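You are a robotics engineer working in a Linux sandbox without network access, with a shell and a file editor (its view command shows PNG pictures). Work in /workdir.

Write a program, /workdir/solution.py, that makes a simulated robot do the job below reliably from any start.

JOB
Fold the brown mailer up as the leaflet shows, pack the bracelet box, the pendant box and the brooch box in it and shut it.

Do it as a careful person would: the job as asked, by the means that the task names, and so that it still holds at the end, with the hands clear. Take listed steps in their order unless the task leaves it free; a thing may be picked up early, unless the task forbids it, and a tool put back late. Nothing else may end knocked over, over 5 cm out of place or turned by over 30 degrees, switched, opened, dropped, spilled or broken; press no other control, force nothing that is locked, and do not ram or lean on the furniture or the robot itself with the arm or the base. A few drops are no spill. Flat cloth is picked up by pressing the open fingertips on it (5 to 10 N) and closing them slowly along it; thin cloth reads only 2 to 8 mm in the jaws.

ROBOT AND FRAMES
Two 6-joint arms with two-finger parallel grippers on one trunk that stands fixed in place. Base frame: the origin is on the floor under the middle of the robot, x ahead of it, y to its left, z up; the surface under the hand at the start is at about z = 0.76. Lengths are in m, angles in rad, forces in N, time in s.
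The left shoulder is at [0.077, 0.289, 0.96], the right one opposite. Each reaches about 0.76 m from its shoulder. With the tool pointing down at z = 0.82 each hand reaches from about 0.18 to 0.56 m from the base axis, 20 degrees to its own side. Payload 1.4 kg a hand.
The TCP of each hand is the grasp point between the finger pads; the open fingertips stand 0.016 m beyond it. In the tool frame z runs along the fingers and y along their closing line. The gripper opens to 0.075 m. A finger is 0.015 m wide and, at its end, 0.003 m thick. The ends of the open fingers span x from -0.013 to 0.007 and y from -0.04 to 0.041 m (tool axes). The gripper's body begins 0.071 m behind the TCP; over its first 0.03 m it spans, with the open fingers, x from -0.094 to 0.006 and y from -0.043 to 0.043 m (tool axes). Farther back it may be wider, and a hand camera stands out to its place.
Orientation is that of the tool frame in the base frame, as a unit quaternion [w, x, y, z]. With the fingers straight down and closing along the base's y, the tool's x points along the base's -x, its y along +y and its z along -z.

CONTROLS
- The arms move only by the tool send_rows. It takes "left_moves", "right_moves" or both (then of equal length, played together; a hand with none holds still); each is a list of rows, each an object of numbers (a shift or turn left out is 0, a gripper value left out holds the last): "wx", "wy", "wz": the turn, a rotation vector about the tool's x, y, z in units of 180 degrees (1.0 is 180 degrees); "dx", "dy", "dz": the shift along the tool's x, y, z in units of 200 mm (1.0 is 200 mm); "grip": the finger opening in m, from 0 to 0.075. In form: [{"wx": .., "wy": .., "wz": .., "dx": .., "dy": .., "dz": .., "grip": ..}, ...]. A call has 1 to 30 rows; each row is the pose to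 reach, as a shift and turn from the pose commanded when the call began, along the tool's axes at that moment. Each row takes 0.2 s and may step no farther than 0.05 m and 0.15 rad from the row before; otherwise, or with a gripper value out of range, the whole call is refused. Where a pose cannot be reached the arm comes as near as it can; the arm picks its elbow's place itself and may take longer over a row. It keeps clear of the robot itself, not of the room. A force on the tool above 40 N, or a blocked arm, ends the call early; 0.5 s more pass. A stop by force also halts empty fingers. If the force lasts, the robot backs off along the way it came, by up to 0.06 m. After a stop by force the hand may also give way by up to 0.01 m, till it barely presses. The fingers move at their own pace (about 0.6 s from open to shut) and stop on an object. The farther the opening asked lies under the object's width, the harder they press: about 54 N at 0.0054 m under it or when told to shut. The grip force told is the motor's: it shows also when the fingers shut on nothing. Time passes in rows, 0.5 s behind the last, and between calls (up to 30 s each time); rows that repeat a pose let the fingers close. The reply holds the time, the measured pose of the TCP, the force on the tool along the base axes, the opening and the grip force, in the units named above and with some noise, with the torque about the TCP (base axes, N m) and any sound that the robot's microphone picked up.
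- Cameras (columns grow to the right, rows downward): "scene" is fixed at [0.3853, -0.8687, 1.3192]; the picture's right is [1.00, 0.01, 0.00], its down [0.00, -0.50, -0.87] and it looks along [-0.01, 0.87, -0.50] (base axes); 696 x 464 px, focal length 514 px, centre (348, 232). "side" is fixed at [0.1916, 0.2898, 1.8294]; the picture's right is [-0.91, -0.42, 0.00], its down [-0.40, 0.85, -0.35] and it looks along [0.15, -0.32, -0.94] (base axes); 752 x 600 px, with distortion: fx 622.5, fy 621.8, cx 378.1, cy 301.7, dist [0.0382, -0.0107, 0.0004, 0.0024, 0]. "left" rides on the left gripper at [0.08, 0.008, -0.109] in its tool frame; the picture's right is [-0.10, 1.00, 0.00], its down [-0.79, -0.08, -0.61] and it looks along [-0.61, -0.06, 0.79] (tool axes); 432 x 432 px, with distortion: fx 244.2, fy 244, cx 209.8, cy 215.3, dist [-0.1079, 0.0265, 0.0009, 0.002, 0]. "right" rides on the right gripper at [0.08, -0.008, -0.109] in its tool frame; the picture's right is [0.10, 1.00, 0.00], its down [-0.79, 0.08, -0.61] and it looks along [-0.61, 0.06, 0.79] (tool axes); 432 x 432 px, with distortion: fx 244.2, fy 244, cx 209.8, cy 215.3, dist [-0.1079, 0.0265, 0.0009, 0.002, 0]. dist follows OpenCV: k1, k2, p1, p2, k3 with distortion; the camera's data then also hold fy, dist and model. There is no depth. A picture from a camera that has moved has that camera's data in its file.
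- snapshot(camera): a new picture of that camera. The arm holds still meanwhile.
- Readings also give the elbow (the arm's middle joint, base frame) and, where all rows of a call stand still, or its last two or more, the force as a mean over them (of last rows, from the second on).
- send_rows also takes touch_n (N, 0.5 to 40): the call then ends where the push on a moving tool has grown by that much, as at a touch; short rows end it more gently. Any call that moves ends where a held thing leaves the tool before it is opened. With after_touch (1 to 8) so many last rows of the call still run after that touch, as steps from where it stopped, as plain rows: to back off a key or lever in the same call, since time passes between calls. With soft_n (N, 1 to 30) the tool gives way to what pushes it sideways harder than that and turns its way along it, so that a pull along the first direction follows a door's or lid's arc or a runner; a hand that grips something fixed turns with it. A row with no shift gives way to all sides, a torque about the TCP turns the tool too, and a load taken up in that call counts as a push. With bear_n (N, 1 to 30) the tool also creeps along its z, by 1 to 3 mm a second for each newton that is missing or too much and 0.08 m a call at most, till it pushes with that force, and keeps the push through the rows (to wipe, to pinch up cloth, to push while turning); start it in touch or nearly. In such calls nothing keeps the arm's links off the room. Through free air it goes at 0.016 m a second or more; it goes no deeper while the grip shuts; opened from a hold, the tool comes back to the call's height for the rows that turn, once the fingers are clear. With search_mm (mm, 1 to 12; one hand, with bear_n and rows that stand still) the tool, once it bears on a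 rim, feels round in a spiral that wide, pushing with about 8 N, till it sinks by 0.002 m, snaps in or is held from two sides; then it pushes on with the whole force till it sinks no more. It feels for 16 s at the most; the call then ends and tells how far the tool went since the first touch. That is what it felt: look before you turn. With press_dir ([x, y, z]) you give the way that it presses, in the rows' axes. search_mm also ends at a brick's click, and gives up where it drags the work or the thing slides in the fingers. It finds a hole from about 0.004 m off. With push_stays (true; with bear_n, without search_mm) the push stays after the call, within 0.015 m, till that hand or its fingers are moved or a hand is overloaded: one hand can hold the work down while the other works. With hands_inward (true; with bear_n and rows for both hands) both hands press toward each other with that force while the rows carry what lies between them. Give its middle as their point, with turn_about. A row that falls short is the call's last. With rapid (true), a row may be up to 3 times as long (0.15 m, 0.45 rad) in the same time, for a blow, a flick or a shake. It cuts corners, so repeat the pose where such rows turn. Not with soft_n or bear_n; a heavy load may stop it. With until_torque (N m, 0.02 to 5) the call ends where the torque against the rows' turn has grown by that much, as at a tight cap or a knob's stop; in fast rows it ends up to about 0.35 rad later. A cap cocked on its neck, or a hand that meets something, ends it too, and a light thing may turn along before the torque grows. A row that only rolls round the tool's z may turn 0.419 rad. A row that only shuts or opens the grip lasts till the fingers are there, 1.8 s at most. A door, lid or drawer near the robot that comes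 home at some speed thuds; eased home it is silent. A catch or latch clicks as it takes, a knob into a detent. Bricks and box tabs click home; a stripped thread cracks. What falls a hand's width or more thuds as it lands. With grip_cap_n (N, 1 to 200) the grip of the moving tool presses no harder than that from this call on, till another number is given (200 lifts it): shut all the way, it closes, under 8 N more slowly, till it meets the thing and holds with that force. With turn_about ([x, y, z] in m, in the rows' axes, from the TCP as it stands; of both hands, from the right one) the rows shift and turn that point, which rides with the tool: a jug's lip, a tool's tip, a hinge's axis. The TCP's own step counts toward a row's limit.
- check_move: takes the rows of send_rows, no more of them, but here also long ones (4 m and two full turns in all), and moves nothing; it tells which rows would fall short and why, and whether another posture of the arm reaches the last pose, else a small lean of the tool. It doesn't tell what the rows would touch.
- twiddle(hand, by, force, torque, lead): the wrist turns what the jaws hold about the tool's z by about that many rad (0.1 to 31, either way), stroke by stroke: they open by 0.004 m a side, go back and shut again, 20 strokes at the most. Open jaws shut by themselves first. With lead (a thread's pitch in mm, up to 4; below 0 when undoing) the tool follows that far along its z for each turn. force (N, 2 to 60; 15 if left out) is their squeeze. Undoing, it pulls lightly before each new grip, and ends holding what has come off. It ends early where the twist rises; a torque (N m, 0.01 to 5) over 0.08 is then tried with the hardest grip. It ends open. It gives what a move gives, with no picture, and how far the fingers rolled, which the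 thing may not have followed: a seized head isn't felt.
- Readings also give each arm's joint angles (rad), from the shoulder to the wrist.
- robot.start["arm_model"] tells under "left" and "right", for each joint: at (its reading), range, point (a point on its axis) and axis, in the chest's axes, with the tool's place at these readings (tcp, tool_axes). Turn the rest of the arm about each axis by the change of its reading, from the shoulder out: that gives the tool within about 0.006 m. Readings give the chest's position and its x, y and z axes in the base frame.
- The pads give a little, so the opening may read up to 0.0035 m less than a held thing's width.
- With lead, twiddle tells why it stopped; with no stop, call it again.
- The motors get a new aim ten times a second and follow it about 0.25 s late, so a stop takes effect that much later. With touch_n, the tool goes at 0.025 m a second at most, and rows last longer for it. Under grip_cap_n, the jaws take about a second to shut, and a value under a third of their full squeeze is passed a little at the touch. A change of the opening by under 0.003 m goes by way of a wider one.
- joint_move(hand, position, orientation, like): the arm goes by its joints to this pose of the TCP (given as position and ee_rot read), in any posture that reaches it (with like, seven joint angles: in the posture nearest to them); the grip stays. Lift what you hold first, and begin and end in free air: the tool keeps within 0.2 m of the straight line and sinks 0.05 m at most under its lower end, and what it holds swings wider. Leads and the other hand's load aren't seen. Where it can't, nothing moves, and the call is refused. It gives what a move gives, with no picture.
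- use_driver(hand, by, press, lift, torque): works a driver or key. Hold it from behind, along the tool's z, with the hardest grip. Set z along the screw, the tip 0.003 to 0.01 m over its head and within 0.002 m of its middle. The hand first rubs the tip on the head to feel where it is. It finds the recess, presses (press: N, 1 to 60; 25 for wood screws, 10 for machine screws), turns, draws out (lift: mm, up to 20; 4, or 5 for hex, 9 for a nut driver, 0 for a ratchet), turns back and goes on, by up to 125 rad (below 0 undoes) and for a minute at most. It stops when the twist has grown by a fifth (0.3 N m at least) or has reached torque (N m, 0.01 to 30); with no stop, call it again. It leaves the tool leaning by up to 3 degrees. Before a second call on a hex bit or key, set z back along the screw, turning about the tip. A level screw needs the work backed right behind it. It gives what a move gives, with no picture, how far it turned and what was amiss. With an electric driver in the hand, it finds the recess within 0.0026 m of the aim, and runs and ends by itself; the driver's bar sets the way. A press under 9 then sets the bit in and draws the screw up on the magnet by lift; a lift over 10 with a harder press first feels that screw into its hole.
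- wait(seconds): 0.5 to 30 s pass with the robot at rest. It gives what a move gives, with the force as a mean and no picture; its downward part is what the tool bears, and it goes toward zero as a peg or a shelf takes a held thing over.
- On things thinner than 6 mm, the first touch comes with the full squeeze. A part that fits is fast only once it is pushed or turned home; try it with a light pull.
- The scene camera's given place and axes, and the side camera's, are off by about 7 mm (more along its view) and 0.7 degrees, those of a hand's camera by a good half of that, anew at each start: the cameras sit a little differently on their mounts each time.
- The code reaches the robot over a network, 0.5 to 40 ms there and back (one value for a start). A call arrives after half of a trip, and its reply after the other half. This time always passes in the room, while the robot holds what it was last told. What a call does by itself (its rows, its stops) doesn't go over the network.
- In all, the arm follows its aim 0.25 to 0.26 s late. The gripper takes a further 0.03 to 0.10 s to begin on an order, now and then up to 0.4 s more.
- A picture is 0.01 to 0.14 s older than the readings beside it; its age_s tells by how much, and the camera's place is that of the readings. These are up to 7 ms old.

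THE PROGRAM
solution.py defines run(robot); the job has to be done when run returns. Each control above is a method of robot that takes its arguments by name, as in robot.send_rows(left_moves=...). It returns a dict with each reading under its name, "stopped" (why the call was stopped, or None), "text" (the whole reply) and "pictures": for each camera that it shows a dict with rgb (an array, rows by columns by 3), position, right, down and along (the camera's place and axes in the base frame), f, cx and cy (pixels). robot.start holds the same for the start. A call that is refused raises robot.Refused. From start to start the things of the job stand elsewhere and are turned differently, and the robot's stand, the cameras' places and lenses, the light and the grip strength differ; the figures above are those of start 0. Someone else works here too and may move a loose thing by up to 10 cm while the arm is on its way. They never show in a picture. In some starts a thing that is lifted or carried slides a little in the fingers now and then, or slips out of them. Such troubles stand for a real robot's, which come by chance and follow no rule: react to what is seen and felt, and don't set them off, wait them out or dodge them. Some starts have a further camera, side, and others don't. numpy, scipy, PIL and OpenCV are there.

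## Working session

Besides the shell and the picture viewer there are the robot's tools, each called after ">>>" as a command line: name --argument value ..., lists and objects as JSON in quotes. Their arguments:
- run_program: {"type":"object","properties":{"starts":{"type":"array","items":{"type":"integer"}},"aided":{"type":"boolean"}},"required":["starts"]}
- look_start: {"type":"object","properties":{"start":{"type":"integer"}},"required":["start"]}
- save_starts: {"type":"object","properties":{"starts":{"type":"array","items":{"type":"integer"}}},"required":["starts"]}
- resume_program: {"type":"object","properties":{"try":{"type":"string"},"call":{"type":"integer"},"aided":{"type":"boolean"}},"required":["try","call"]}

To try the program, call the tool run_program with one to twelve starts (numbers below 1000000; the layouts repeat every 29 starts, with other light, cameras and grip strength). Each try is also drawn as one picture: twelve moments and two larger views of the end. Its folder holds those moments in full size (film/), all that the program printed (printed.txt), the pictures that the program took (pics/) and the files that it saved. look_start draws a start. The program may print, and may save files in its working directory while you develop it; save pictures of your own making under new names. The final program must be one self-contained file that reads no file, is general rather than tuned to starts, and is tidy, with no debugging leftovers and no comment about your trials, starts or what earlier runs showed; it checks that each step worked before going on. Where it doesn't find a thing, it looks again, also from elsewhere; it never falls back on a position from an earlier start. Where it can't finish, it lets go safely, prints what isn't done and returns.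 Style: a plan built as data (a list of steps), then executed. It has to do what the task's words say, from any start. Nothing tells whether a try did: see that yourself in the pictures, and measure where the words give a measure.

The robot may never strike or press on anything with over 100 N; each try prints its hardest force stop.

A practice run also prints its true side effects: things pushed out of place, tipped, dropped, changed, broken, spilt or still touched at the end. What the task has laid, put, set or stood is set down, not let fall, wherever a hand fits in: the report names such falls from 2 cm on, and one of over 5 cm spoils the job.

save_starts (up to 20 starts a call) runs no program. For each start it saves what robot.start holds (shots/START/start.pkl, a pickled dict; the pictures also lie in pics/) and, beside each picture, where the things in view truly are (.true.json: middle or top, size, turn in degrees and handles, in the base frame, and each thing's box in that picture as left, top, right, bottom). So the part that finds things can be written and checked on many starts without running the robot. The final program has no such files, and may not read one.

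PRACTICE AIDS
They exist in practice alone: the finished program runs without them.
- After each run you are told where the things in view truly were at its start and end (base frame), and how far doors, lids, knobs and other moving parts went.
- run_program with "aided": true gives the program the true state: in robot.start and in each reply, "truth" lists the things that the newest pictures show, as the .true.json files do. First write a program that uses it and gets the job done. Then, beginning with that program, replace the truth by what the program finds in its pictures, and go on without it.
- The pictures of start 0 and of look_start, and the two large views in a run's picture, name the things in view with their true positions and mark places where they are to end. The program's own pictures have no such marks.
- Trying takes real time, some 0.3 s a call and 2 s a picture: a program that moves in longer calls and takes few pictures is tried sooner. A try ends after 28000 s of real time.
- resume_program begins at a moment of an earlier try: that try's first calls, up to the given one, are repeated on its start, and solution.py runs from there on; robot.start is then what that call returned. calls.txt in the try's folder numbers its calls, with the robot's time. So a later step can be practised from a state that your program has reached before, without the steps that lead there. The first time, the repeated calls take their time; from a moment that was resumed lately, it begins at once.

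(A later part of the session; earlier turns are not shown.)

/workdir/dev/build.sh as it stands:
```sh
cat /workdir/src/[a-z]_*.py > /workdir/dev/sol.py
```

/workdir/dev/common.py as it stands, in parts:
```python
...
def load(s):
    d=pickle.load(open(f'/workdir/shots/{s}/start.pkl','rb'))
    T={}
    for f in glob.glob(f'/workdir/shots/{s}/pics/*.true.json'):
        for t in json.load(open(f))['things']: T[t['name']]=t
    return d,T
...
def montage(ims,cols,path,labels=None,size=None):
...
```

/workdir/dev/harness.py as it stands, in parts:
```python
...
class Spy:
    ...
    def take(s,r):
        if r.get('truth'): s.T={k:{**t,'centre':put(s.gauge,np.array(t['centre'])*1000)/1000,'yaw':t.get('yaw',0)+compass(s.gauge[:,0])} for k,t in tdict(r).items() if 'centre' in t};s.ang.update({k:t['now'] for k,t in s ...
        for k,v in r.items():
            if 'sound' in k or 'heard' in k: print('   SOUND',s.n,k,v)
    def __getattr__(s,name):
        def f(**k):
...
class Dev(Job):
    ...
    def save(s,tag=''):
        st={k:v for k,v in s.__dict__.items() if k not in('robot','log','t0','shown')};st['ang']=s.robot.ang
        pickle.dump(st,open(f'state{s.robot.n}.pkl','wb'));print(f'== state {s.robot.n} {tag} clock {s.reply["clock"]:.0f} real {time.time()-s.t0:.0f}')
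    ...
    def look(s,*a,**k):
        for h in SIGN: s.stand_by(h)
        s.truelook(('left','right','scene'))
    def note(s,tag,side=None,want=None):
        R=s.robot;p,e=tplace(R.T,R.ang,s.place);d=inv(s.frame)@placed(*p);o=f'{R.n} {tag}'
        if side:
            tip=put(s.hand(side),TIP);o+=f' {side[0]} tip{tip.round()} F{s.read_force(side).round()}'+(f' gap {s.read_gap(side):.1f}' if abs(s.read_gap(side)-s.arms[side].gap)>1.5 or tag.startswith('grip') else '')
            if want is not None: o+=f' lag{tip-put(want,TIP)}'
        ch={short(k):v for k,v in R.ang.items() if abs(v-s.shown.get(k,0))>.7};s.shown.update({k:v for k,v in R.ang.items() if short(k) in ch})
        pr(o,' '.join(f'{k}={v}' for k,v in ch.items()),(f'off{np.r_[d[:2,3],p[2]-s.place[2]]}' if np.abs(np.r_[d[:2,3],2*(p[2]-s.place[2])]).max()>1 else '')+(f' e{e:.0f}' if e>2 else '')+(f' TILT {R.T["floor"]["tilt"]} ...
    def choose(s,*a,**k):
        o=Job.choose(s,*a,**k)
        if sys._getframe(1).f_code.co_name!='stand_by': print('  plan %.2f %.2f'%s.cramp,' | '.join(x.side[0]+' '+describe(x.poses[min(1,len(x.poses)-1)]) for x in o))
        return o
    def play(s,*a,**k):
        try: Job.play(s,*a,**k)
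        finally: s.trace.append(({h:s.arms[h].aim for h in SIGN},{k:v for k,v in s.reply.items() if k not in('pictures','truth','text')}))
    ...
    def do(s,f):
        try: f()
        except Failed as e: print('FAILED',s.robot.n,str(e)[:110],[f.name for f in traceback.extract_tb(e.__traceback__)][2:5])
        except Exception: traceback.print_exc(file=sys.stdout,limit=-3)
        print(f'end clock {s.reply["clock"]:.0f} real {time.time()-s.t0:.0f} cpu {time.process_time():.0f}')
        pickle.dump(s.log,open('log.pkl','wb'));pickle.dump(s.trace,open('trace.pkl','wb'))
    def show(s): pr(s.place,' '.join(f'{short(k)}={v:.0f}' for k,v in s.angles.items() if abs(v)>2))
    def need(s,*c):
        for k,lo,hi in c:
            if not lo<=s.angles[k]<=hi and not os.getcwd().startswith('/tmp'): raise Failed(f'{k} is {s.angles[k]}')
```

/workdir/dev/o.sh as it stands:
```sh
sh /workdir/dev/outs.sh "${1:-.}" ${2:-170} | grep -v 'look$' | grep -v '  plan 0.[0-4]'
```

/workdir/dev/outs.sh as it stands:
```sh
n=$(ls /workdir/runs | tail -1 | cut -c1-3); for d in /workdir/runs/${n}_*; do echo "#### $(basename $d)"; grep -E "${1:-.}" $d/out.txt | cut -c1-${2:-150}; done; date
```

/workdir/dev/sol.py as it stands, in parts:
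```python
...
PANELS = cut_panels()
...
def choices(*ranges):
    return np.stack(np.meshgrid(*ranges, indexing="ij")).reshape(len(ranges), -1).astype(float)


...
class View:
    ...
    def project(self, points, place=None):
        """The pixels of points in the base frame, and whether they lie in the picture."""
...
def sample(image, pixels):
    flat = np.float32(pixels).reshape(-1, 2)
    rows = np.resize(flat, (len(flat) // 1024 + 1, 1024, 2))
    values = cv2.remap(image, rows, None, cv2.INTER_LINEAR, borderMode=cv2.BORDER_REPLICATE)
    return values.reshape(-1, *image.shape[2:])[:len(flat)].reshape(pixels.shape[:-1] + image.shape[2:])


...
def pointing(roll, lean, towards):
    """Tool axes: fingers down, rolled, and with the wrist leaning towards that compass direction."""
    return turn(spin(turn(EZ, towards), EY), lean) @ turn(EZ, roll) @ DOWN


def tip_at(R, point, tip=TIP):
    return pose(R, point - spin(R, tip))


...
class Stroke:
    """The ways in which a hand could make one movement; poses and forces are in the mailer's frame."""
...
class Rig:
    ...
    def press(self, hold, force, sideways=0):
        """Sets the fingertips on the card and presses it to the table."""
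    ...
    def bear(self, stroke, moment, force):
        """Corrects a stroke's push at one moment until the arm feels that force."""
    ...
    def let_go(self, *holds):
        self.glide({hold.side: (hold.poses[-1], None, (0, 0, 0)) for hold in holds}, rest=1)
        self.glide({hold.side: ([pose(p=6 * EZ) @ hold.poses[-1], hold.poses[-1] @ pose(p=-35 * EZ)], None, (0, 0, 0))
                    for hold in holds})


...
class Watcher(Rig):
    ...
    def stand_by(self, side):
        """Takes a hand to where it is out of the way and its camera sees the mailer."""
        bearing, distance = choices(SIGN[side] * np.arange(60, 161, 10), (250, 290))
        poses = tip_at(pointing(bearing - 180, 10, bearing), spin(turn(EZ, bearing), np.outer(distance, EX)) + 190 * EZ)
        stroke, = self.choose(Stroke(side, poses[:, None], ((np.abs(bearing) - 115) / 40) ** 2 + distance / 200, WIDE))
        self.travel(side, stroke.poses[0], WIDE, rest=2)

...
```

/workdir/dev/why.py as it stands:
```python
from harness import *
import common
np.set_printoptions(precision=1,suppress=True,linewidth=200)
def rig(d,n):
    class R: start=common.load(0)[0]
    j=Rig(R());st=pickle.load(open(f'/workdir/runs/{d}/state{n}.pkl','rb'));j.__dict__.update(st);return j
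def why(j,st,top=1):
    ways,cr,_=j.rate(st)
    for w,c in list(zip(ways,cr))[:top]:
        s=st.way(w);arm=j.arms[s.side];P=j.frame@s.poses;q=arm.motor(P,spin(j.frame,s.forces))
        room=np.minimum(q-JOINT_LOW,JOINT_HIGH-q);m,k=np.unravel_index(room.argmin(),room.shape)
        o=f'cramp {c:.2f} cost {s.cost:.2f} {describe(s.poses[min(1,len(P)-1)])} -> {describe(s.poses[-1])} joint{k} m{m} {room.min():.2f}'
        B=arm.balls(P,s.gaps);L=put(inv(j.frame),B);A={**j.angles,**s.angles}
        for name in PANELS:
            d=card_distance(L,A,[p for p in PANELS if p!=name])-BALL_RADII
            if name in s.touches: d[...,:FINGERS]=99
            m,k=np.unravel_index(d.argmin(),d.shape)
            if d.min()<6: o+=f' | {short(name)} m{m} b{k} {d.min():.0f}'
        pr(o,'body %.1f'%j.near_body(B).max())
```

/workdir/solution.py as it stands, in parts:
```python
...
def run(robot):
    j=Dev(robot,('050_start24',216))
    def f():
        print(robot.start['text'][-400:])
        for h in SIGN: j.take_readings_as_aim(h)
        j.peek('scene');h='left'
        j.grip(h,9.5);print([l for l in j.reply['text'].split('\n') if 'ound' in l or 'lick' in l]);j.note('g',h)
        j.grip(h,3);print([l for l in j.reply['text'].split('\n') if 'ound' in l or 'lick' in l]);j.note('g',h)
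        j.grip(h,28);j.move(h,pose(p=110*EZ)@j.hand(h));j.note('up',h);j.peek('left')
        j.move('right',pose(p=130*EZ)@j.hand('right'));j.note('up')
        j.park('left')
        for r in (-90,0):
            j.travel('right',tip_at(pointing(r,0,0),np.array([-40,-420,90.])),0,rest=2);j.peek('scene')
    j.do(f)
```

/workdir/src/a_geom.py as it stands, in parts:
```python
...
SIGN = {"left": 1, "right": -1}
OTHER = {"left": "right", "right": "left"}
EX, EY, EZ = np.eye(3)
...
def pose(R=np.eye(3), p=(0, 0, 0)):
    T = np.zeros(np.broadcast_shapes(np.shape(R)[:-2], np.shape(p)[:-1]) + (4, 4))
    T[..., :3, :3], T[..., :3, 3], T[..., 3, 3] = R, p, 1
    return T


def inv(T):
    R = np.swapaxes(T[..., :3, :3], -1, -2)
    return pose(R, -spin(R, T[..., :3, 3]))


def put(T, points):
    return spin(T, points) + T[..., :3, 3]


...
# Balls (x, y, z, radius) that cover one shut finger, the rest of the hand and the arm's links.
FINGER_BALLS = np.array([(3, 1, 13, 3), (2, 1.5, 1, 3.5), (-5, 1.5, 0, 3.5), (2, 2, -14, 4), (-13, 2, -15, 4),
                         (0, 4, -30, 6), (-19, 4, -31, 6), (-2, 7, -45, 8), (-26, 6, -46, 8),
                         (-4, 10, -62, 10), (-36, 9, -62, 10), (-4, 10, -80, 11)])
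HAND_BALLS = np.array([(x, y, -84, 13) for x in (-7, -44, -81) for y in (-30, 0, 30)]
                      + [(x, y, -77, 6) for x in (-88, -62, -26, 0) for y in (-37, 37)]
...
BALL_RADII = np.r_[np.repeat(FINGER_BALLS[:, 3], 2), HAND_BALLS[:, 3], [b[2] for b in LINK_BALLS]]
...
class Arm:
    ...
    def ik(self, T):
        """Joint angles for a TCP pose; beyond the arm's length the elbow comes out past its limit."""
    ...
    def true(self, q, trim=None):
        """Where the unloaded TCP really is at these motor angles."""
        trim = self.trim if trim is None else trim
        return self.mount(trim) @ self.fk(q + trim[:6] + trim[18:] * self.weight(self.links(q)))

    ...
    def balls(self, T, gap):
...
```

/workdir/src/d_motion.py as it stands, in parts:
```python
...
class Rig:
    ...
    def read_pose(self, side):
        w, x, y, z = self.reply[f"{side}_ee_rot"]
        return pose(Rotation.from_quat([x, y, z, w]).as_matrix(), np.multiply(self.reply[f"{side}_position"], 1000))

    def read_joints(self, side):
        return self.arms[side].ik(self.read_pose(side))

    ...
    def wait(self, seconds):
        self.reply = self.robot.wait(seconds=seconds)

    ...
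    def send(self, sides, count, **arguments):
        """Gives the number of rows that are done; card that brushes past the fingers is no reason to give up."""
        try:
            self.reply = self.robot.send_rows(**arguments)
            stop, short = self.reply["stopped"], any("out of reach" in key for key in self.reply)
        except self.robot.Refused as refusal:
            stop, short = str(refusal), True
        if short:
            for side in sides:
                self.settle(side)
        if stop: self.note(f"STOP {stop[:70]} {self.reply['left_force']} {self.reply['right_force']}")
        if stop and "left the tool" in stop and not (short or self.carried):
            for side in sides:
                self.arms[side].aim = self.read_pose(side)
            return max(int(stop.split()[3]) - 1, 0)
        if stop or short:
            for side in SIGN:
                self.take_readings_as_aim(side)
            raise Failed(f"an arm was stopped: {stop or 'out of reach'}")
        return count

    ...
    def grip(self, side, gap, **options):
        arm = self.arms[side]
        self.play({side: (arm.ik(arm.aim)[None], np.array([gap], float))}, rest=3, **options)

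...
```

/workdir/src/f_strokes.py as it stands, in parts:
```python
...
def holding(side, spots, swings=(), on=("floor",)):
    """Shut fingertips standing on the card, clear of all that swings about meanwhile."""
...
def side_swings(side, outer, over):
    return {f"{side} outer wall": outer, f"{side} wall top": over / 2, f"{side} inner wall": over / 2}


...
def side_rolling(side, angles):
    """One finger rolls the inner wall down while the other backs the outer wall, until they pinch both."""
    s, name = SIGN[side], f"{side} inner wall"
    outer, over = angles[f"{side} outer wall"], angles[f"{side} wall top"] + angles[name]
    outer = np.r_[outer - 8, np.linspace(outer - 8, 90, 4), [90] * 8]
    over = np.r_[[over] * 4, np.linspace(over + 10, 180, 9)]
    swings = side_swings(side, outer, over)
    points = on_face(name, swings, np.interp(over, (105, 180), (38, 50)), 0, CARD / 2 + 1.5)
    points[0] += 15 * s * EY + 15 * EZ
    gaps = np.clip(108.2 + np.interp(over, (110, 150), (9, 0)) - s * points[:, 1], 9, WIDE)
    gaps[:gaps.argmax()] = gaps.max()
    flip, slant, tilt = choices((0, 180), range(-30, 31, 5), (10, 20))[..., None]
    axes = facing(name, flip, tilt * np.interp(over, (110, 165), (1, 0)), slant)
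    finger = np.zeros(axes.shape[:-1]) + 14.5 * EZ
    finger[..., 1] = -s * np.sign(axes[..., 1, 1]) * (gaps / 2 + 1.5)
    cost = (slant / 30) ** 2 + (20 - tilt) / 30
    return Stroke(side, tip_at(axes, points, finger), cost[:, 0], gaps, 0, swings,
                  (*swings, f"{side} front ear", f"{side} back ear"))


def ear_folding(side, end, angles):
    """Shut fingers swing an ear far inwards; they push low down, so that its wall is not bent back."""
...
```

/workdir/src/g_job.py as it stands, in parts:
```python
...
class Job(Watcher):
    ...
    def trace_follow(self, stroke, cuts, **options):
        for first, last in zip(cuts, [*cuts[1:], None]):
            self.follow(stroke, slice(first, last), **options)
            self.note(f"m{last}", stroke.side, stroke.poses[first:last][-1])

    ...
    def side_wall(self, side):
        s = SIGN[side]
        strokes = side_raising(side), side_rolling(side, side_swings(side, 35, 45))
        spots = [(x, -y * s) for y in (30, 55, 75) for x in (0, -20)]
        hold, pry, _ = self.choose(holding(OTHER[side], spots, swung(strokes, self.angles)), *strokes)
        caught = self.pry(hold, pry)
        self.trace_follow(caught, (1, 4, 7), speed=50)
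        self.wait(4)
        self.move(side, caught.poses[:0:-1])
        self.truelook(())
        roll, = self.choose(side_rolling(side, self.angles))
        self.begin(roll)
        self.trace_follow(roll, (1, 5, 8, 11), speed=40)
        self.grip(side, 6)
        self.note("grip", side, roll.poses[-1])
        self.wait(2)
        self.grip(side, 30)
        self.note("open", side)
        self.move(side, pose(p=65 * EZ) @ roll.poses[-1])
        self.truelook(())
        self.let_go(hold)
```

>>> resume_program --try "051_start24" --call 210 --aided true

```text
start 24: the program ran to its end; ended at 445 s after 12 calls; force stops 0; side effects: none; picture: runs/052_start24/film.png
truly, at the start (base frame, m): brown mailer middle [0.396, 0.149, 0.761], turned -69.0 degrees; bracelet box middle [0.24, -0.19, 0.769], turned 79.0 degrees; brown mailer inside top [0.399, 0.151, 0.763], turned -69.0 degrees; pendant box middle [0.34, -0.249, 0.769], turned 52.0 degrees; brooch box middle [0.554, -0.144, 0.769], turned -35.0 degrees; brown mailer front wall middle [0.3, 0.114, 0.761], turned to 0.0 degrees (shut 90.0, open 0.0); brown mailer right front ear middle [0.349, -0.012, 0.761], turned to -0.0 degrees (shut 90.0, open 0.0); brown mailer left front ear middle [0.254, 0.241, 0.761], turned to -0.0 degrees (shut 90.0, open 0.0); brown mailer right outer wall middle [0.446, 0.015, 0.761], turned to 0.0 degrees (shut 90.0, open 0.0); brown mailer left outer wall middle [0.345, 0.284, 0.761], turned to 0.0 degrees (shut 90.0, open 0.0); brown mailer right wall top middle [0.46, -0.022, 0.761], turned to 0.0 degrees (shut 90.0, open 0.0); brown mailer left wall top middle [0.331, 0.321, 0.761], turned to 0.0 degrees (shut 90.0, open 0.0); brown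 mailer right inner wall middle [0.473, -0.058, 0.761], turned to 0.0 degrees (shut 90.0, open 0.0); brown mailer back wall middle [0.491, 0.185, 0.761], turned to -0.0 degrees (shut 90.0, open 0.0); brown mailer left inner wall middle [0.318, 0.357, 0.761], turned to 0.0 degrees (shut 90.0, open 0.0); brown mailer right back ear middle [0.537, 0.058, 0.761], turned to 0.0 degrees (shut 90.0, open 0.0)
truly, at the end (base frame, m): brown mailer middle [0.434, 0.138, 0.761], turned -90.0 degrees; bracelet box middle [0.24, -0.19, 0.769], turned 79.0 degrees; brown mailer inside top [0.438, 0.138, 0.763], turned -90.0 degrees; pendant box middle [0.34, -0.249, 0.769], turned 52.0 degrees; brooch box middle [0.554, -0.144, 0.769], turned -35.0 degrees; glue gun trigger middle [0.501, -0.444, 0.813], turned to -0.0 degrees (shut 0.0, open 20.0); glue gun middle [0.483, -0.425, 0.816], turned 98.0 degrees; glue gun power key middle [0.512, -0.472, 0.826], slid to -0.0 (shut 0.0, open 0.002); glue drip tray middle [0.517, -0.453, 0.78], turned -138.0 degrees; loaded glue stick middle [0.544, -0.462, 0.808], slid to 0.0 (shut 0.0, open 0.03); brown mailer right inner wall middle [0.432, -0.083, 0.762], turned to -0.0 degrees (shut 90.0, open 0.0); brown mailer right wall top middle [0.433, -0.045, 0.762], turned to 0.3 degrees (shut 90.0, open 0.0); brown mailer right outer wall middle [0.433, -0.006, 0.762], turned to 0.1 degrees (shut 90.0, open 0.0); brown mailer right lid wing middle [0.532, 0.014, 0.889], turned to 0.1 degrees (shut 90.0, open 0.0); brown mailer right front ear middle [0.396, 0.034, 0.796], turned to 90.1 degrees (shut 90.0, open 0.0); short link cable middle [0.575, -0.558, 0.762]
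truly, parts that move: brown mailer front wall turns from 90 (shut) to 0 (open) degrees: 0 at the start, 0 to 88.7 on the way, 88.7 at the end; brown mailer right front ear turns from 90 (shut) to 0 (open) degrees: -0 at the start, -0 to 90.2 on the way, 90.1 at the end; brown mailer left front ear turns from 90 (shut) to 0 (open) degrees: -0 at the start, -0 to 90.7 on the way, 89.6 at the end; brown mailer right outer wall turns from 90 (shut) to 0 (open) degrees: 0 at the start, 0 to 0.1 on the way, 0.1 at the end; brown mailer left outer wall turns from 90 (shut) to 0 (open) degrees: 0 at the start, 0 to 90.4 on the way, 89.7 at the end; brown mailer right wall top turns from 90 (shut) to 0 (open) degrees: 0 at the start, 0 to 0.4 on the way, 0.3 at the end; brown mailer left wall top turns from 90 (shut) to 0 (open) degrees: 0 at the start, 0 to 99 on the way, 79.1 at the end; brown mailer right inner wall turns from 90 (shut) to 0 (open) degrees: 0 at the start, 0 to 0 on the way, -0 at the end
```

```bash
cd /workdir; sh dev/o.sh . 300; cd dev; python3 - <<'E'
from why import *
L=pickle.load(open('../runs/052_start24/log.pkl','rb'))
j=rig('050_start24',216);T=pickle.load(open('../runs/052_start24/trace.pkl','rb'))
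ims=[]
for e,c in zip([L[0],L[2],L[3]],((0,-60,90),(-40,-460,160),(0,-420,160))):
    v=e['view'];u,w=v.project(put(j.frame,np.array([c],float)))[0][0].astype(int);r=55 if e is L[0] else 80
    ims.append(np.clip(v.rgb[w-r:w+r,u-r:u+r]*1.9,0,255).astype(np.uint8))
ims.append(np.clip(L[1]['view'].rgb*1.6,0,255).astype(np.uint8))
common.montage(ims,2,'a.png',size=(440,440))
E
```

```text
#### 052_start24
ght_grip_force: 44.4
right_joint angles: [0.784, 1.007, 0.0, 1.157, 0.714, 1.637, 1.649]
right_elbow: [0.232, -0.128, 1.101]
left joints allow a turn about the tool's z of: [2.269, -1.92]
chest position: [-0.0001, 0.0, 0.9601]
chest axes: [[1.0, 0.0, 0.0001], [0.0, 1.0, 0.0], [-0.0001, 0.0, 1.0]]
stopped in row 4 (left hand): the held thing left the tool; the commanded pose is now the measured one
[]
218 g l tip[-3 107 9] F[0 0 -1] fw=88.7 rfe=90.1 lfe=89.6 low=90.0 lwt=69.6 bw=90.5 liw=109.9 rbe=90.6 lbe=88.2 llw=-1.1 l=-28.8 off[-4.5 2.5 -2.8] e3
[]
219 g l tip[-3 106 9] F[1 -1 0] gap 8.4 lwt=74.0 liw=106.2 off[-4.5 2.5 -2.8] e3
221 up l tip[-4 106 117] F[0 -1 0] lwt=79.1 liw=100.2 l=-30.7 off[-4.3 2.7 -2.9]
223 up off[-4.3 2.7 -3]
end clock 445 real 33 cpu 1
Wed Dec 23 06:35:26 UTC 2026
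```

View /workdir/tmp/a.png

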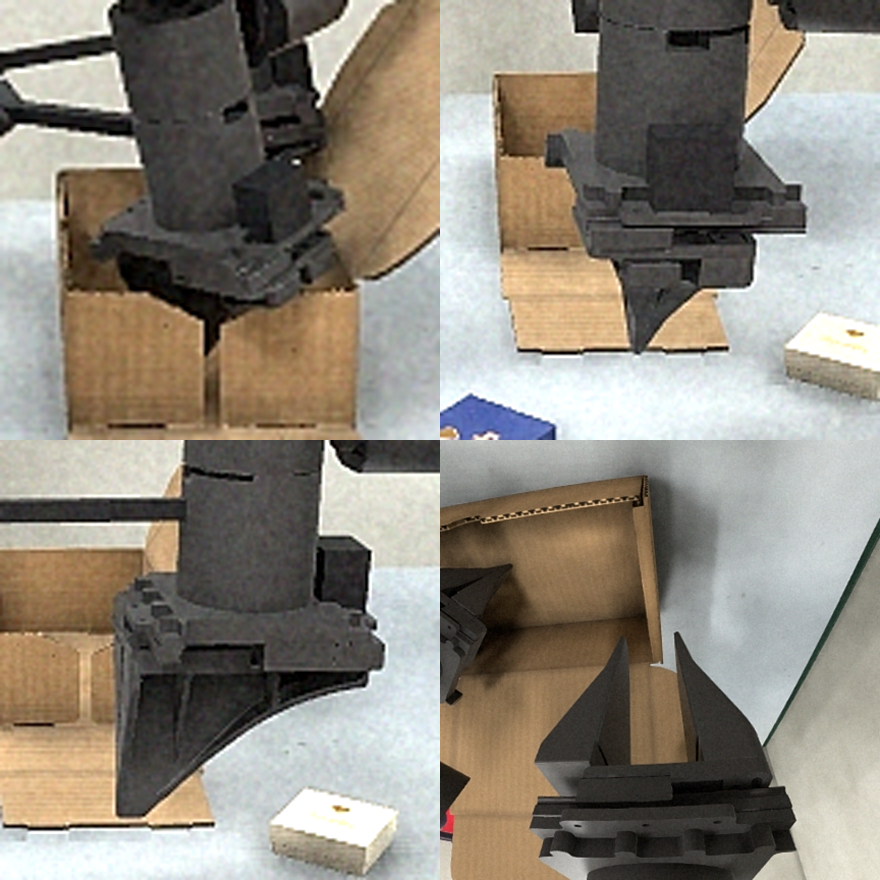

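```bash
cd /workdir; python3 - <<'E'
p='src/a_geom.py';t=open(p).read()
a=t.index('FINGER_BALLS = ');b=t.index('HAND_BALLS = ')
t=t[:a]+'''FINGER_BALLS = np.array([(3, 1, 13, 3), (2, 1.5, 1, 3.5), (-8, 1.5, 0, 3.5), (2, 3, -14, 4.5), (-20, 2, -15, 4),
                         (0, 5, -30, 7), (-34, 3, -31, 5), (-2, 9, -45, 9), (-26, 6, -46, 8), (-51, 3, -47, 6),
                         (-4, 13, -62, 11), (-38, 9, -62, 10), (-76, 4, -65, 8), (-4, 13, -80, 11)])
'''+t[b:]
open(p,'w').write(t)
p='src/d_motion.py';t=open(p).read()
t=t.replace('''            for side in sides:
                self.arms[side].aim = self.read_pose(side)
            return max(''','''            pressing = {side: (arm.ik(arm.aim)[None], np.array([arm.gap]))
                        for side, arm in self.arms.items() if side not in sides}
            for side, arm in self.arms.items():
                arm.aim = self.read_pose(side)
            if pressing:
                self.play(pressing)
            return max(''')
open(p,'w').write(t)
p='src/f_strokes.py';t=open(p).read()
t=t.replace("np.interp(over, (105, 180), (38, 50))","np.interp(over, (115, 150), (46, 67))")
t=t.replace("    points[0] += 15 * s * EY + 15 * EZ\n","    points[0] += 15 * s * EY + 15 * EZ\n    points[:, 2] = np.maximum(points[:, 2], 10.5)\n")
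open(p,'w').write(t)
p='src/g_job.py';t=open(p).read()
t=t.replace('''        self.trace_follow(roll, (1, 5, 8, 11), speed=40)
        self.grip(side, 6)
        self.note("grip", side, roll.poses[-1])
        self.wait(2)
        self.grip(side, 30)
        self.note("open", side)
''','''        self.trace_follow(roll, (1, 11), speed=40)
        for _ in range(4):
            self.grip(side, 0)
            self.note("grip", side, roll.poses[-1])
            self.grip(side, 24)
            self.note("open", side)
''').replace("self.trace_follow(caught, (1, 4, 7), speed=50)","self.trace_follow(caught, (1,), speed=50)").replace("pose(p=65 * EZ) @ roll.poses[-1]","pose(p=85 * EZ) @ roll.poses[-1]")
open(p,'w').write(t)
p='dev/harness.py';t=open(p).read()
t=t.replace('''        for k,v in r.items():
            if 'sound' in k or 'heard' in k: print('   SOUND',s.n,k,v)
''','''        for l in r.get('text','').split('\\n'):
            if l and not l.startswith(('left','right','chest','clock','stopped in','truth')) and not r.get('pictures'): print('   TEXT',s.n,l[:100],[k for k in r if not k.startswith(('left','right','chest'))])
''')
open(p,'w').write(t)
E
sh dev/build.sh
cat > solution.py <<'E'
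import sys; sys.path.insert(0,'/workdir/dev')
from harness import *
def run(robot):
    j=Dev(robot,('047_start24',178))
    def f():
        for h in SIGN: j.side_wall(h);j.look();j.save('side');j.need((h+' outer wall',80,100))
        j.show()
    j.do(f)
E
cd dev; python3 - <<'E'
from why import *
L=pickle.load(open('../runs/052_start24/log.pkl','rb'))
j=rig('050_start24',216);T=pickle.load(open('../runs/052_start24/trace.pkl','rb'))
ims=[];arm=j.arms['right']
for e,t in zip([L[2],L[3]],T[-2:]):
    j.reply=t[1];B=arm.balls(arm.true(j.read_joints('right')),0.);v=e['view'];P=v.project(B)[0];u,w=P[20].astype(int)+(0,-8);r=64
    im=cv2.resize(np.clip(v.rgb[w-r:w+r,u-r:u+r]*1.9,0,255).astype(np.uint8),None,fx=3,fy=3,interpolation=cv2.INTER_CUBIC)
    for p,b,q in zip(P,B,BALL_RADII): cv2.circle(im,tuple(((p-(u-r,w-r)+.5)*3).astype(int)),int(3*q*v.focal[0]/put(inv(v.pose),b)[2]),(0,255,0),1)
    ims.append(im)
common.montage(ims,2,'a.png')
j=rig('044_start24',129)
for h in SIGN:
    for e in ('back','front'): why(j,ear_folding(h,e,j.angles))
j=rig('047_start24',178)
for h in SIGN: why(j,side_rolling(h,side_swings(h,35,45)));why(j,holding(OTHER[h],[(x,-y*SIGN[h]) for y in (30,55,75) for x in (0,-20)]))
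E
```

```text
cramp 1.34 cost 0.62 r75 l20 t105 @[126 129 14] -> r75 l20 t130 @[44 65 14] joint2 m0 0.30 | lbe m1 b10 1 | llw m0 b10 4 body 0.0
cramp 0.01 cost 0.06 r60 l30 t105 @[-118 136 24] -> r60 l30 t80 @[-43 65 11] joint3 m11 0.69 body 0.0
cramp 0.26 cost 0.81 r-30 l50 t-105 @[126 -130 14] -> r-30 l50 t-130 @[44 -65 14] joint2 m1 0.73 | rbe m1 b7 5 body 0.0
cramp 0.01 cost 0.06 r-60 l30 t-105 @[-120 -134 25] -> r-60 l30 t-80 @[-43 -65 11] joint5 m1 0.16 body 0.0
cramp 0.12 cost 0.03 r1 l21 t104 @[-3 222 69] -> r0 l5 t-180 @[-3 105 9] joint3 m0 0.43 | f m11 b1 6 body 0.0
cramp 0.00 cost 0.05 r-45 l15 t180 @[ 0 -30 3] -> r-45 l15 t180 @[ 0 -30 3] joint5 m0 0.37 body 0.0
cramp 0.12 cost 0.03 r-1 l21 t-104 @[ -3 -222 69] -> r0 l5 t-180 @[ -3 -105 9] joint2 m11 0.19 | f m11 b0 6 body 0.0
cramp 0.00 cost 0.00 r-90 l0 t-180 @[0 30 3] -> r-90 l0 t-180 @[0 30 3] joint3 m0 0.82 body 0.0
```

View /workdir/tmp/a.png

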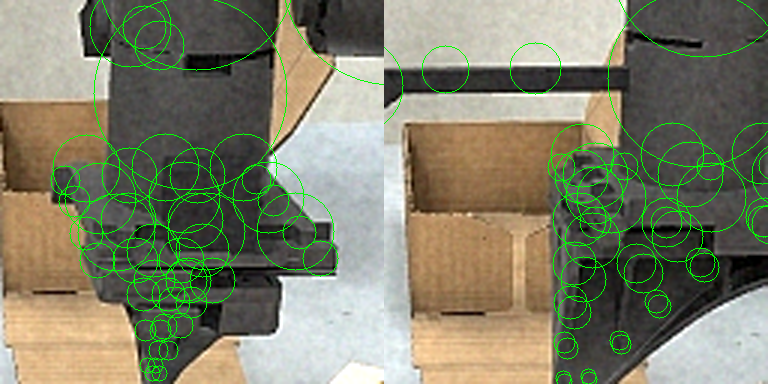

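```bash
cd /workdir/dev; python3 - <<'E'
from why import *
L=pickle.load(open('../runs/052_start24/log.pkl','rb'))
j=rig('050_start24',216);T=pickle.load(open('../runs/052_start24/trace.pkl','rb'))
ims=[];arm=j.arms['right']
for e,t,side in ((L[3],T[-1],1),(L[2],T[-2],0)):
    j.reply=t[1];P=arm.true(j.read_joints('right'));v=e['view']
    a0=-110 if side else -65
    A,Z=np.meshgrid(np.arange(a0,a0+130,1/3),np.arange(-100,40,1/3))
    pts=np.stack([A,0*A,Z],-1) if side else np.stack([0*A-92,A,Z],-1)
    im=np.clip(sample(v.rgb,v.project(put(P,pts))[0])*2.2,0,255).astype(np.uint8)
    for a in range(-100,61,20):
        for z in range(-80,21,20): cv2.circle(im,((a-a0)*3,(z+100)*3),2,(0,255,0),-1)
        cv2.putText(im,str(a),((a-a0)*3-12,412),0,.4,(255,0,0),1)
    for z in range(-80,21,20): cv2.putText(im,str(z),(0,(z+100)*3+4),0,.4,(255,0,0),1)
    ims.append(im)
common.montage(ims,2,'a.png')
E
```

```text
(no output)
```

View /workdir/tmp/a.png

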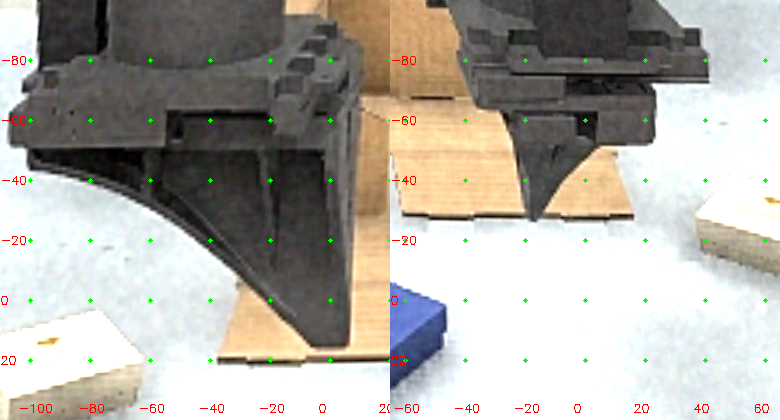

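```bash
cd /workdir; python3 - <<'E'
p='src/a_geom.py';t=open(p).read()
a=t.index('FINGER_BALLS = ');b=t.index('HAND_BALLS = ')
t=t[:a]+'''FINGER_BALLS = np.array([(3, 1, 13, 3), (2, 1.5, 1, 3.5), (-14, 1.5, 0, 3.5), (2, 3, -14, 4.5), (-28, 2, -15, 4),
                         (0, 5, -30, 7), (-44, 4, -31, 5), (-2, 9, -45, 9), (-30, 6, -42, 8), (-64, 8, -47, 6),
                         (-4, 13, -62, 11), (-44, 12, -62, 10), (-83, 12, -60, 8), (-4, 13, -80, 11)])
'''+t[b:]
open(p,'w').write(t)
E
sh dev/build.sh; cd dev; python3 - <<'E'
from why import *
j=rig('044_start24',129)
for h in SIGN: why(j,ear_folding(h,'back',j.angles))
j=rig('047_start24',178)
for h in SIGN: why(j,side_rolling(h,side_swings(h,35,45)));why(j,holding(OTHER[h],[(x,-y*SIGN[h]) for y in (30,55,75) for x in (0,-20)]))
E
```

```text
cramp 1.34 cost 0.62 r75 l20 t105 @[126 129 14] -> r75 l20 t130 @[44 65 14] joint2 m0 0.30 | lbe m1 b10 1 | llw m0 b10 4 body 0.0
cramp 0.26 cost 0.81 r-30 l50 t-105 @[126 -130 14] -> r-30 l50 t-130 @[44 -65 14] joint2 m1 0.73 | rbe m1 b7 5 body 0.0
cramp 0.15 cost 0.11 r2 l22 t117 @[-3 222 69] -> r0 l10 t-180 @[-3 105 9] joint3 m0 0.56 | f m11 b1 6 body 0.0
cramp 0.00 cost 0.05 r-45 l15 t180 @[ 0 -30 3] -> r-45 l15 t180 @[ 0 -30 3] joint5 m0 0.37 body 0.0
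cramp 0.15 cost 0.11 r-2 l22 t-117 @[ -3 -222 69] -> r0 l10 t-180 @[ -3 -105 9] joint2 m11 0.39 | f m11 b0 6 body 0.0
cramp 0.00 cost 0.00 r-90 l0 t-180 @[0 30 3] -> r-90 l0 t-180 @[0 30 3] joint3 m0 0.82 body 0.0
```

>>> resume_program --try "047_start24" --call 178 --aided true

```text
start 24: the program ran to its end; ended at 519 s after 80 calls; force stops 0; side effects: none; picture: runs/053_start24/film.png
truly, at the start (base frame, m): brown mailer middle [0.396, 0.149, 0.761], turned -69.0 degrees; bracelet box middle [0.24, -0.19, 0.769], turned 79.0 degrees; brown mailer inside top [0.399, 0.151, 0.763], turned -69.0 degrees; pendant box middle [0.34, -0.249, 0.769], turned 52.0 degrees; brooch box middle [0.554, -0.144, 0.769], turned -35.0 degrees; brown mailer front wall middle [0.3, 0.114, 0.761], turned to 0.0 degrees (shut 90.0, open 0.0); brown mailer right front ear middle [0.349, -0.012, 0.761], turned to -0.0 degrees (shut 90.0, open 0.0); brown mailer left front ear middle [0.254, 0.241, 0.761], turned to -0.0 degrees (shut 90.0, open 0.0); brown mailer right outer wall middle [0.446, 0.015, 0.761], turned to 0.0 degrees (shut 90.0, open 0.0); brown mailer left outer wall middle [0.345, 0.284, 0.761], turned to 0.0 degrees (shut 90.0, open 0.0); brown mailer right wall top middle [0.46, -0.022, 0.761], turned to 0.0 degrees (shut 90.0, open 0.0); brown mailer left wall top middle [0.331, 0.321, 0.761], turned to 0.0 degrees (shut 90.0, open 0.0); brown mailer right inner wall middle [0.473, -0.058, 0.761], turned to 0.0 degrees (shut 90.0, open 0.0); brown mailer back wall middle [0.491, 0.185, 0.761], turned to -0.0 degrees (shut 90.0, open 0.0); brown mailer left inner wall middle [0.318, 0.357, 0.761], turned to 0.0 degrees (shut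 90.0, open 0.0); brown mailer right back ear middle [0.537, 0.058, 0.761], turned to 0.0 degrees (shut 90.0, open 0.0)
truly, at the end (base frame, m): brown mailer middle [0.427, 0.139, 0.761], turned -93.0 degrees; bracelet box middle [0.24, -0.19, 0.769], turned 79.0 degrees; brown mailer inside top [0.431, 0.139, 0.763], turned -93.0 degrees; pendant box middle [0.34, -0.249, 0.769], turned 52.0 degrees; brooch box middle [0.554, -0.144, 0.769], turned -35.0 degrees; brown mailer right wall top middle [0.421, 0.034, 0.834], turned to 69.3 degrees (shut 90.0, open 0.0); brown mailer left wall top middle [0.432, 0.244, 0.834], turned to 73.1 degrees (shut 90.0, open 0.0); brown mailer right front ear middle [0.383, 0.036, 0.797], turned to 89.6 degrees (shut 90.0, open 0.0); brown mailer left front ear middle [0.394, 0.246, 0.797], turned to 89.6 degrees (shut 90.0, open 0.0); brown mailer right outer wall middle [0.421, 0.031, 0.797], turned to 89.9 degrees (shut 90.0, open 0.0); brown mailer right inner wall middle [0.422, 0.038, 0.8], turned to 109.5 degrees (shut 90.0, open 0.0); brown mailer left outer wall middle [0.432, 0.247, 0.797], turned to 89.8 degrees (shut 90.0, open 0.0); brown mailer left inner wall middle [0.432, 0.24, 0.799], turned to 106.1 degrees (shut 90.0, open 0.0); brown mailer right back ear middle [0.46, 0.032, 0.798], turned to 89.6 degrees (shut 90.0, open 0.0); brown mailer right lid wing middle [0.528, 0.01, 0.887], turned to 0.1 degrees (shut 90.0, open 0.0); brown mailer left back ear middle [0.471, 0.242, 0.798], turned to 89.6 degrees (shut 90.0, open 0.0)
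truly, parts that move: brown mailer front wall turns from 90 (shut) to 0 (open) degrees: 0 at the start, 0 to 88.7 on the way, 87.1 at the end; brown mailer right front ear turns from 90 (shut) to 0 (open) degrees: -0 at the start, -0 to 90.2 on the way, 89.6 at the end; brown mailer left front ear turns from 90 (shut) to 0 (open) degrees: -0 at the start, -0 to 90.8 on the way, 89.6 at the end; brown mailer right outer wall turns from 90 (shut) to 0 (open) degrees: 0 at the start, 0 to 90.3 on the way, 89.9 at the end; brown mailer left outer wall turns from 90 (shut) to 0 (open) degrees: 0 at the start, 0 to 90.3 on the way, 89.8 at the end; brown mailer right wall top turns from 90 (shut) to 0 (open) degrees: 0 at the start, 0 to 99 on the way, 69.3 at the end; brown mailer left wall top turns from 90 (shut) to 0 (open) degrees: 0 at the start, 0 to 84.8 on the way, 73.1 at the end; brown mailer right inner wall turns from 90 (shut) to 0 (open) degrees: 0 at the start, -0.9 to 110.3 on the way, 109.5 at the end
```

```bash
cd /workdir; sh dev/o.sh
```

```text
#### 053_start24
192 nick -2.3 fw=88.7 rfe=90.2 lfe=90.8 bw=82.7 rbe=90.6 lbe=88.1 llw=3.5 l=-30.1
194 pry l tip[-9 213 66] F[0 -1 1] lag[-2.7 -9.4 2.4] low=16.6 lwt=7.8 liw=7.0
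195 mNone l tip[-7 32 79] F[-1 0 -4] lag[-1.4 -0.6 3.1] low=90.3 lwt=64.9 liw=36.6 lbe=90.1
197 look low=18.0 lwt=45.9 bw=83.4 liw=22.1 lbe=88.2
200 m11 l tip[-2 90 12] F[-1 1 -1] lag[0.4 -0.2 0.8] low=89.2 lwt=84.8 liw=70.6 lbe=89.5
201 STOP stopped in row 3 (left hand): the held thing left the tool; the comman [0.1, 0.4, 0.8] [-0.6, -3.1, 7.6] fw=87.8 lfe=89.6 lwt=72.1 liw=107.0
203 mNone l tip[-2 105 9] F[0 0 -2] lag[0.3 0 0.2] low=89.9 lwt=73.3
204 grip l tip[-2 105 9] F[-2 1 -3] gap 8.4 lag[0.3 -0.1 0.2]
205 open l tip[-2 105 8] F[0 0 0] liw=105.9
206 grip l tip[-2 105 9] F[0 0 0] gap 8.4 lag[0.4 -0.1 0.1] liw=106.8
207 open l tip[-2 105 9] F[0 0 0] liw=105.9
208 grip l tip[-2 105 9] F[0 0 0] gap 8.4 lag[0.4 -0.1 0.1] liw=106.8
209 open l tip[-2 105 9] F[0 0 0] liw=106.0
210 grip l tip[-2 105 9] F[0 0 0] gap 8.4 lag[0.4 -0.1 0.1] liw=106.8
211 open l tip[-2 105 9] F[0 0 0] liw=106.0
== state 219 side clock 437 real 154
233 nick -0.6
235 pry r tip[ -6 -218 67] F[1 1 0] lag[-0.1 5.4 1.5] row=15.5 rwt=7.7 riw=7.0
236 mNone r tip[-7 -32 79] F[0 1 -2] lag[-0.7 0.8 1.6] row=90.2 rwt=85.4 riw=14.2
238 look row=29.9 rwt=40.4 riw=-0.3 bw=84.7
241 m11 r tip[-3 -87 15] F[2 2 -2] lag[-0.4 0.3 -0.5] row=90.2 rwt=99.0 riw=48.0 rbe=92.2
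242 mNone r tip[ -3 -105 10] F[2 2 -6] lag[-0.3 0.3 1.8] rwt=69.2 riw=109.7 rbe=89.6
243 grip r tip[ -3 -105 11] F[0 0 -7] gap 8.4 lag[-0.1 -0.2 2.1] rwt=70.1
244 open r tip[ -4 -106 8] F[1 0 -1] rwt=69.3
245 grip r tip[ -4 -105 7] F[1 1 0] gap 8.4 lag[-0.8 0 -1.9] fw=87.1
246 open r tip[ -4 -107 5] F[-1 -1 0]
247 grip r tip[ -4 -105 5] F[-1 -2 -1] gap 8.4 lag[-1 -0.5 -3.5] rwt=70.2
248 open r tip[ -4 -105 6] F[1 1 0] rwt=69.3
249 grip r tip[ -3 -106 6] F[0 1 0] gap 8.4 lag[-0.8 -1 -2.2]
250 open r tip[ -4 -107 5] F[-1 -1 0]
258 look bw=86.4
== state 258 side clock 519 real 298
[424.8 140.6 -2.6] fw=87 bw=86 l=-30 lfe=90 lbe=90 low=90 lwt=73 liw=106 llw=4 rfe=90 rbe=90 row=90 rwt=69 riw=110
end clock 519 real 298 cpu 6
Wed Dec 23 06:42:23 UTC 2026
```

```bash
cd /workdir; cat > solution.py <<'E'
import sys; sys.path.insert(0,'/workdir/dev')
from harness import *
def run(robot):
    j=Dev(robot,('053_start24',258))
    def f():
        for h,s in SIGN.items():
            roll,lean,tw=choices((-90,90),(0,10,20),(180,))
            st,=j.choose(Stroke(h,tip_at(pointing(roll,lean,tw),np.array([0,104.*s,75]),16*EZ)[:,None],lean/50,0,touches=tuple(PANELS)[5:]))
            j.press(st,5);j.note('p5',h)
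            for F in (10,16,24): j.bear(st,0,-F*EZ);j.note(f'p{F}',h)
            j.let_go(st);j.note('off');j.stand_by(h)
        j.look();j.save();j.show()
    j.do(f)
E
```

```text
(no output)
```

>>> resume_program --try "053_start24" --call 258 --aided true

```text
start 24: the program ran to its end; ended at 562 s after 36 calls; force stops 0; side effects: none; picture: runs/054_start24/film.png
truly, at the start (base frame, m): brown mailer middle [0.396, 0.149, 0.761], turned -69.0 degrees; bracelet box middle [0.24, -0.19, 0.769], turned 79.0 degrees; brown mailer inside top [0.399, 0.151, 0.763], turned -69.0 degrees; pendant box middle [0.34, -0.249, 0.769], turned 52.0 degrees; brooch box middle [0.554, -0.144, 0.769], turned -35.0 degrees; brown mailer front wall middle [0.3, 0.114, 0.761], turned to 0.0 degrees (shut 90.0, open 0.0); brown mailer right front ear middle [0.349, -0.012, 0.761], turned to -0.0 degrees (shut 90.0, open 0.0); brown mailer left front ear middle [0.254, 0.241, 0.761], turned to -0.0 degrees (shut 90.0, open 0.0); brown mailer right outer wall middle [0.446, 0.015, 0.761], turned to 0.0 degrees (shut 90.0, open 0.0); brown mailer left outer wall middle [0.345, 0.284, 0.761], turned to 0.0 degrees (shut 90.0, open 0.0); brown mailer right wall top middle [0.46, -0.022, 0.761], turned to 0.0 degrees (shut 90.0, open 0.0); brown mailer left wall top middle [0.331, 0.321, 0.761], turned to 0.0 degrees (shut 90.0, open 0.0); brown mailer right inner wall middle [0.473, -0.058, 0.761], turned to 0.0 degrees (shut 90.0, open 0.0); brown mailer back wall middle [0.491, 0.185, 0.761], turned to -0.0 degrees (shut 90.0, open 0.0); brown mailer left inner wall middle [0.318, 0.357, 0.761], turned to 0.0 degrees (shut 90.0, open 0.0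); brown mailer right back ear middle [0.537, 0.058, 0.761], turned to 0.0 degrees (shut 90.0, open 0.0)
truly, at the end (base frame, m): brown mailer middle [0.427, 0.139, 0.761], turned -93.0 degrees; bracelet box middle [0.24, -0.19, 0.769], turned 79.0 degrees; brown mailer inside top [0.431, 0.139, 0.763], turned -93.0 degrees; pendant box middle [0.34, -0.249, 0.769], turned 52.0 degrees; brooch box middle [0.554, -0.144, 0.769], turned -35.0 degrees; brown mailer right wall top middle [0.422, 0.034, 0.834], turned to 69.6 degrees (shut 90.0, open 0.0); brown mailer left wall top middle [0.432, 0.244, 0.833], turned to 88.5 degrees (shut 90.0, open 0.0); brown mailer right front ear middle [0.383, 0.036, 0.797], turned to 89.6 degrees (shut 90.0, open 0.0); brown mailer left front ear middle [0.394, 0.246, 0.797], turned to 89.6 degrees (shut 90.0, open 0.0); brown mailer right outer wall middle [0.421, 0.031, 0.797], turned to 89.8 degrees (shut 90.0, open 0.0); brown mailer right inner wall middle [0.422, 0.038, 0.8], turned to 108.6 degrees (shut 90.0, open 0.0); brown mailer left outer wall middle [0.432, 0.247, 0.797], turned to 89.6 degrees (shut 90.0, open 0.0); brown mailer left inner wall middle [0.432, 0.24, 0.798], turned to 90.9 degrees (shut 90.0, open 0.0); brown mailer right back ear middle [0.46, 0.032, 0.798], turned to 89.6 degrees (shut 90.0, open 0.0); brown mailer right lid wing middle [0.528, 0.01, 0.887], turned to 0.1 degrees (shut 90.0, open 0.0); brown mailer left back ear middle [0.471, 0.242, 0.798], turned to 89.6 degrees (shut 90.0, open 0.0)
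truly, parts that move: brown mailer front wall turns from 90 (shut) to 0 (open) degrees: 0 at the start, 0 to 88.7 on the way, 87 at the end; brown mailer right front ear turns from 90 (shut) to 0 (open) degrees: -0 at the start, -0 to 90.2 on the way, 89.6 at the end; brown mailer left front ear turns from 90 (shut) to 0 (open) degrees: -0 at the start, -0 to 90.8 on the way, 89.6 at the end; brown mailer right outer wall turns from 90 (shut) to 0 (open) degrees: 0 at the start, 0 to 90.3 on the way, 89.8 at the end; brown mailer left outer wall turns from 90 (shut) to 0 (open) degrees: 0 at the start, 0 to 90.3 on the way, 89.6 at the end; brown mailer right wall top turns from 90 (shut) to 0 (open) degrees: 0 at the start, 0 to 99 on the way, 69.6 at the end; brown mailer left wall top turns from 90 (shut) to 0 (open) degrees: 0 at the start, 0 to 88.5 on the way, 88.5 at the end; brown mailer right inner wall turns from 90 (shut) to 0 (open) degrees: 0 at the start, -0.9 to 110.3 on the way, 108.6 at the end
```

```bash
cd /workdir; sh dev/o.sh
```

```text
#### 054_start24
264 p5 l tip[-1 106 74] F[1 0 -4] fw=87.1 rfe=89.6 lfe=89.6 row=89.9 low=89.8 rwt=69.3 lwt=74.5 riw=109.4 bw=86.4 liw=104.7 rbe=89.6 lbe=89.6 llw=3.4 l=-30.1
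   TEXT 266 heard: click, click ['stopped', 'text', 'clock', 'heard', 'truth', 'pictures']
266 p10 l tip[-1 105 72] F[ 0 0 -10] lwt=80.7 liw=98.7
268 p16 l tip[-2 105 71] F[ 1 0 -16] lwt=82.8 liw=96.6
271 p24 l tip[-4 104 69] F[0 0 -23] lwt=88.5 liw=90.9
273 off
280 p5 r tip[ -2 -107 75] F[-1 -1 -7]
282 p10 r tip[ -2 -107 75] F[1 0 -9] riw=108.7
284 p16 r tip[ -3 -107 73] F[0 0 -15]
286 p24 r tip[ -3 -108 72] F[-1 -1 -23] rwt=70.0
288 off
== state 294  clock 562 real 84
[424.9 140.6 -2.6] fw=87 bw=86 l=-30 lfe=90 lbe=90 low=90 lwt=88 liw=91 llw=3 rfe=90 rbe=90 row=90 rwt=70 riw=109
end clock 562 real 84 cpu 1
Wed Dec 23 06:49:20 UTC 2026
```

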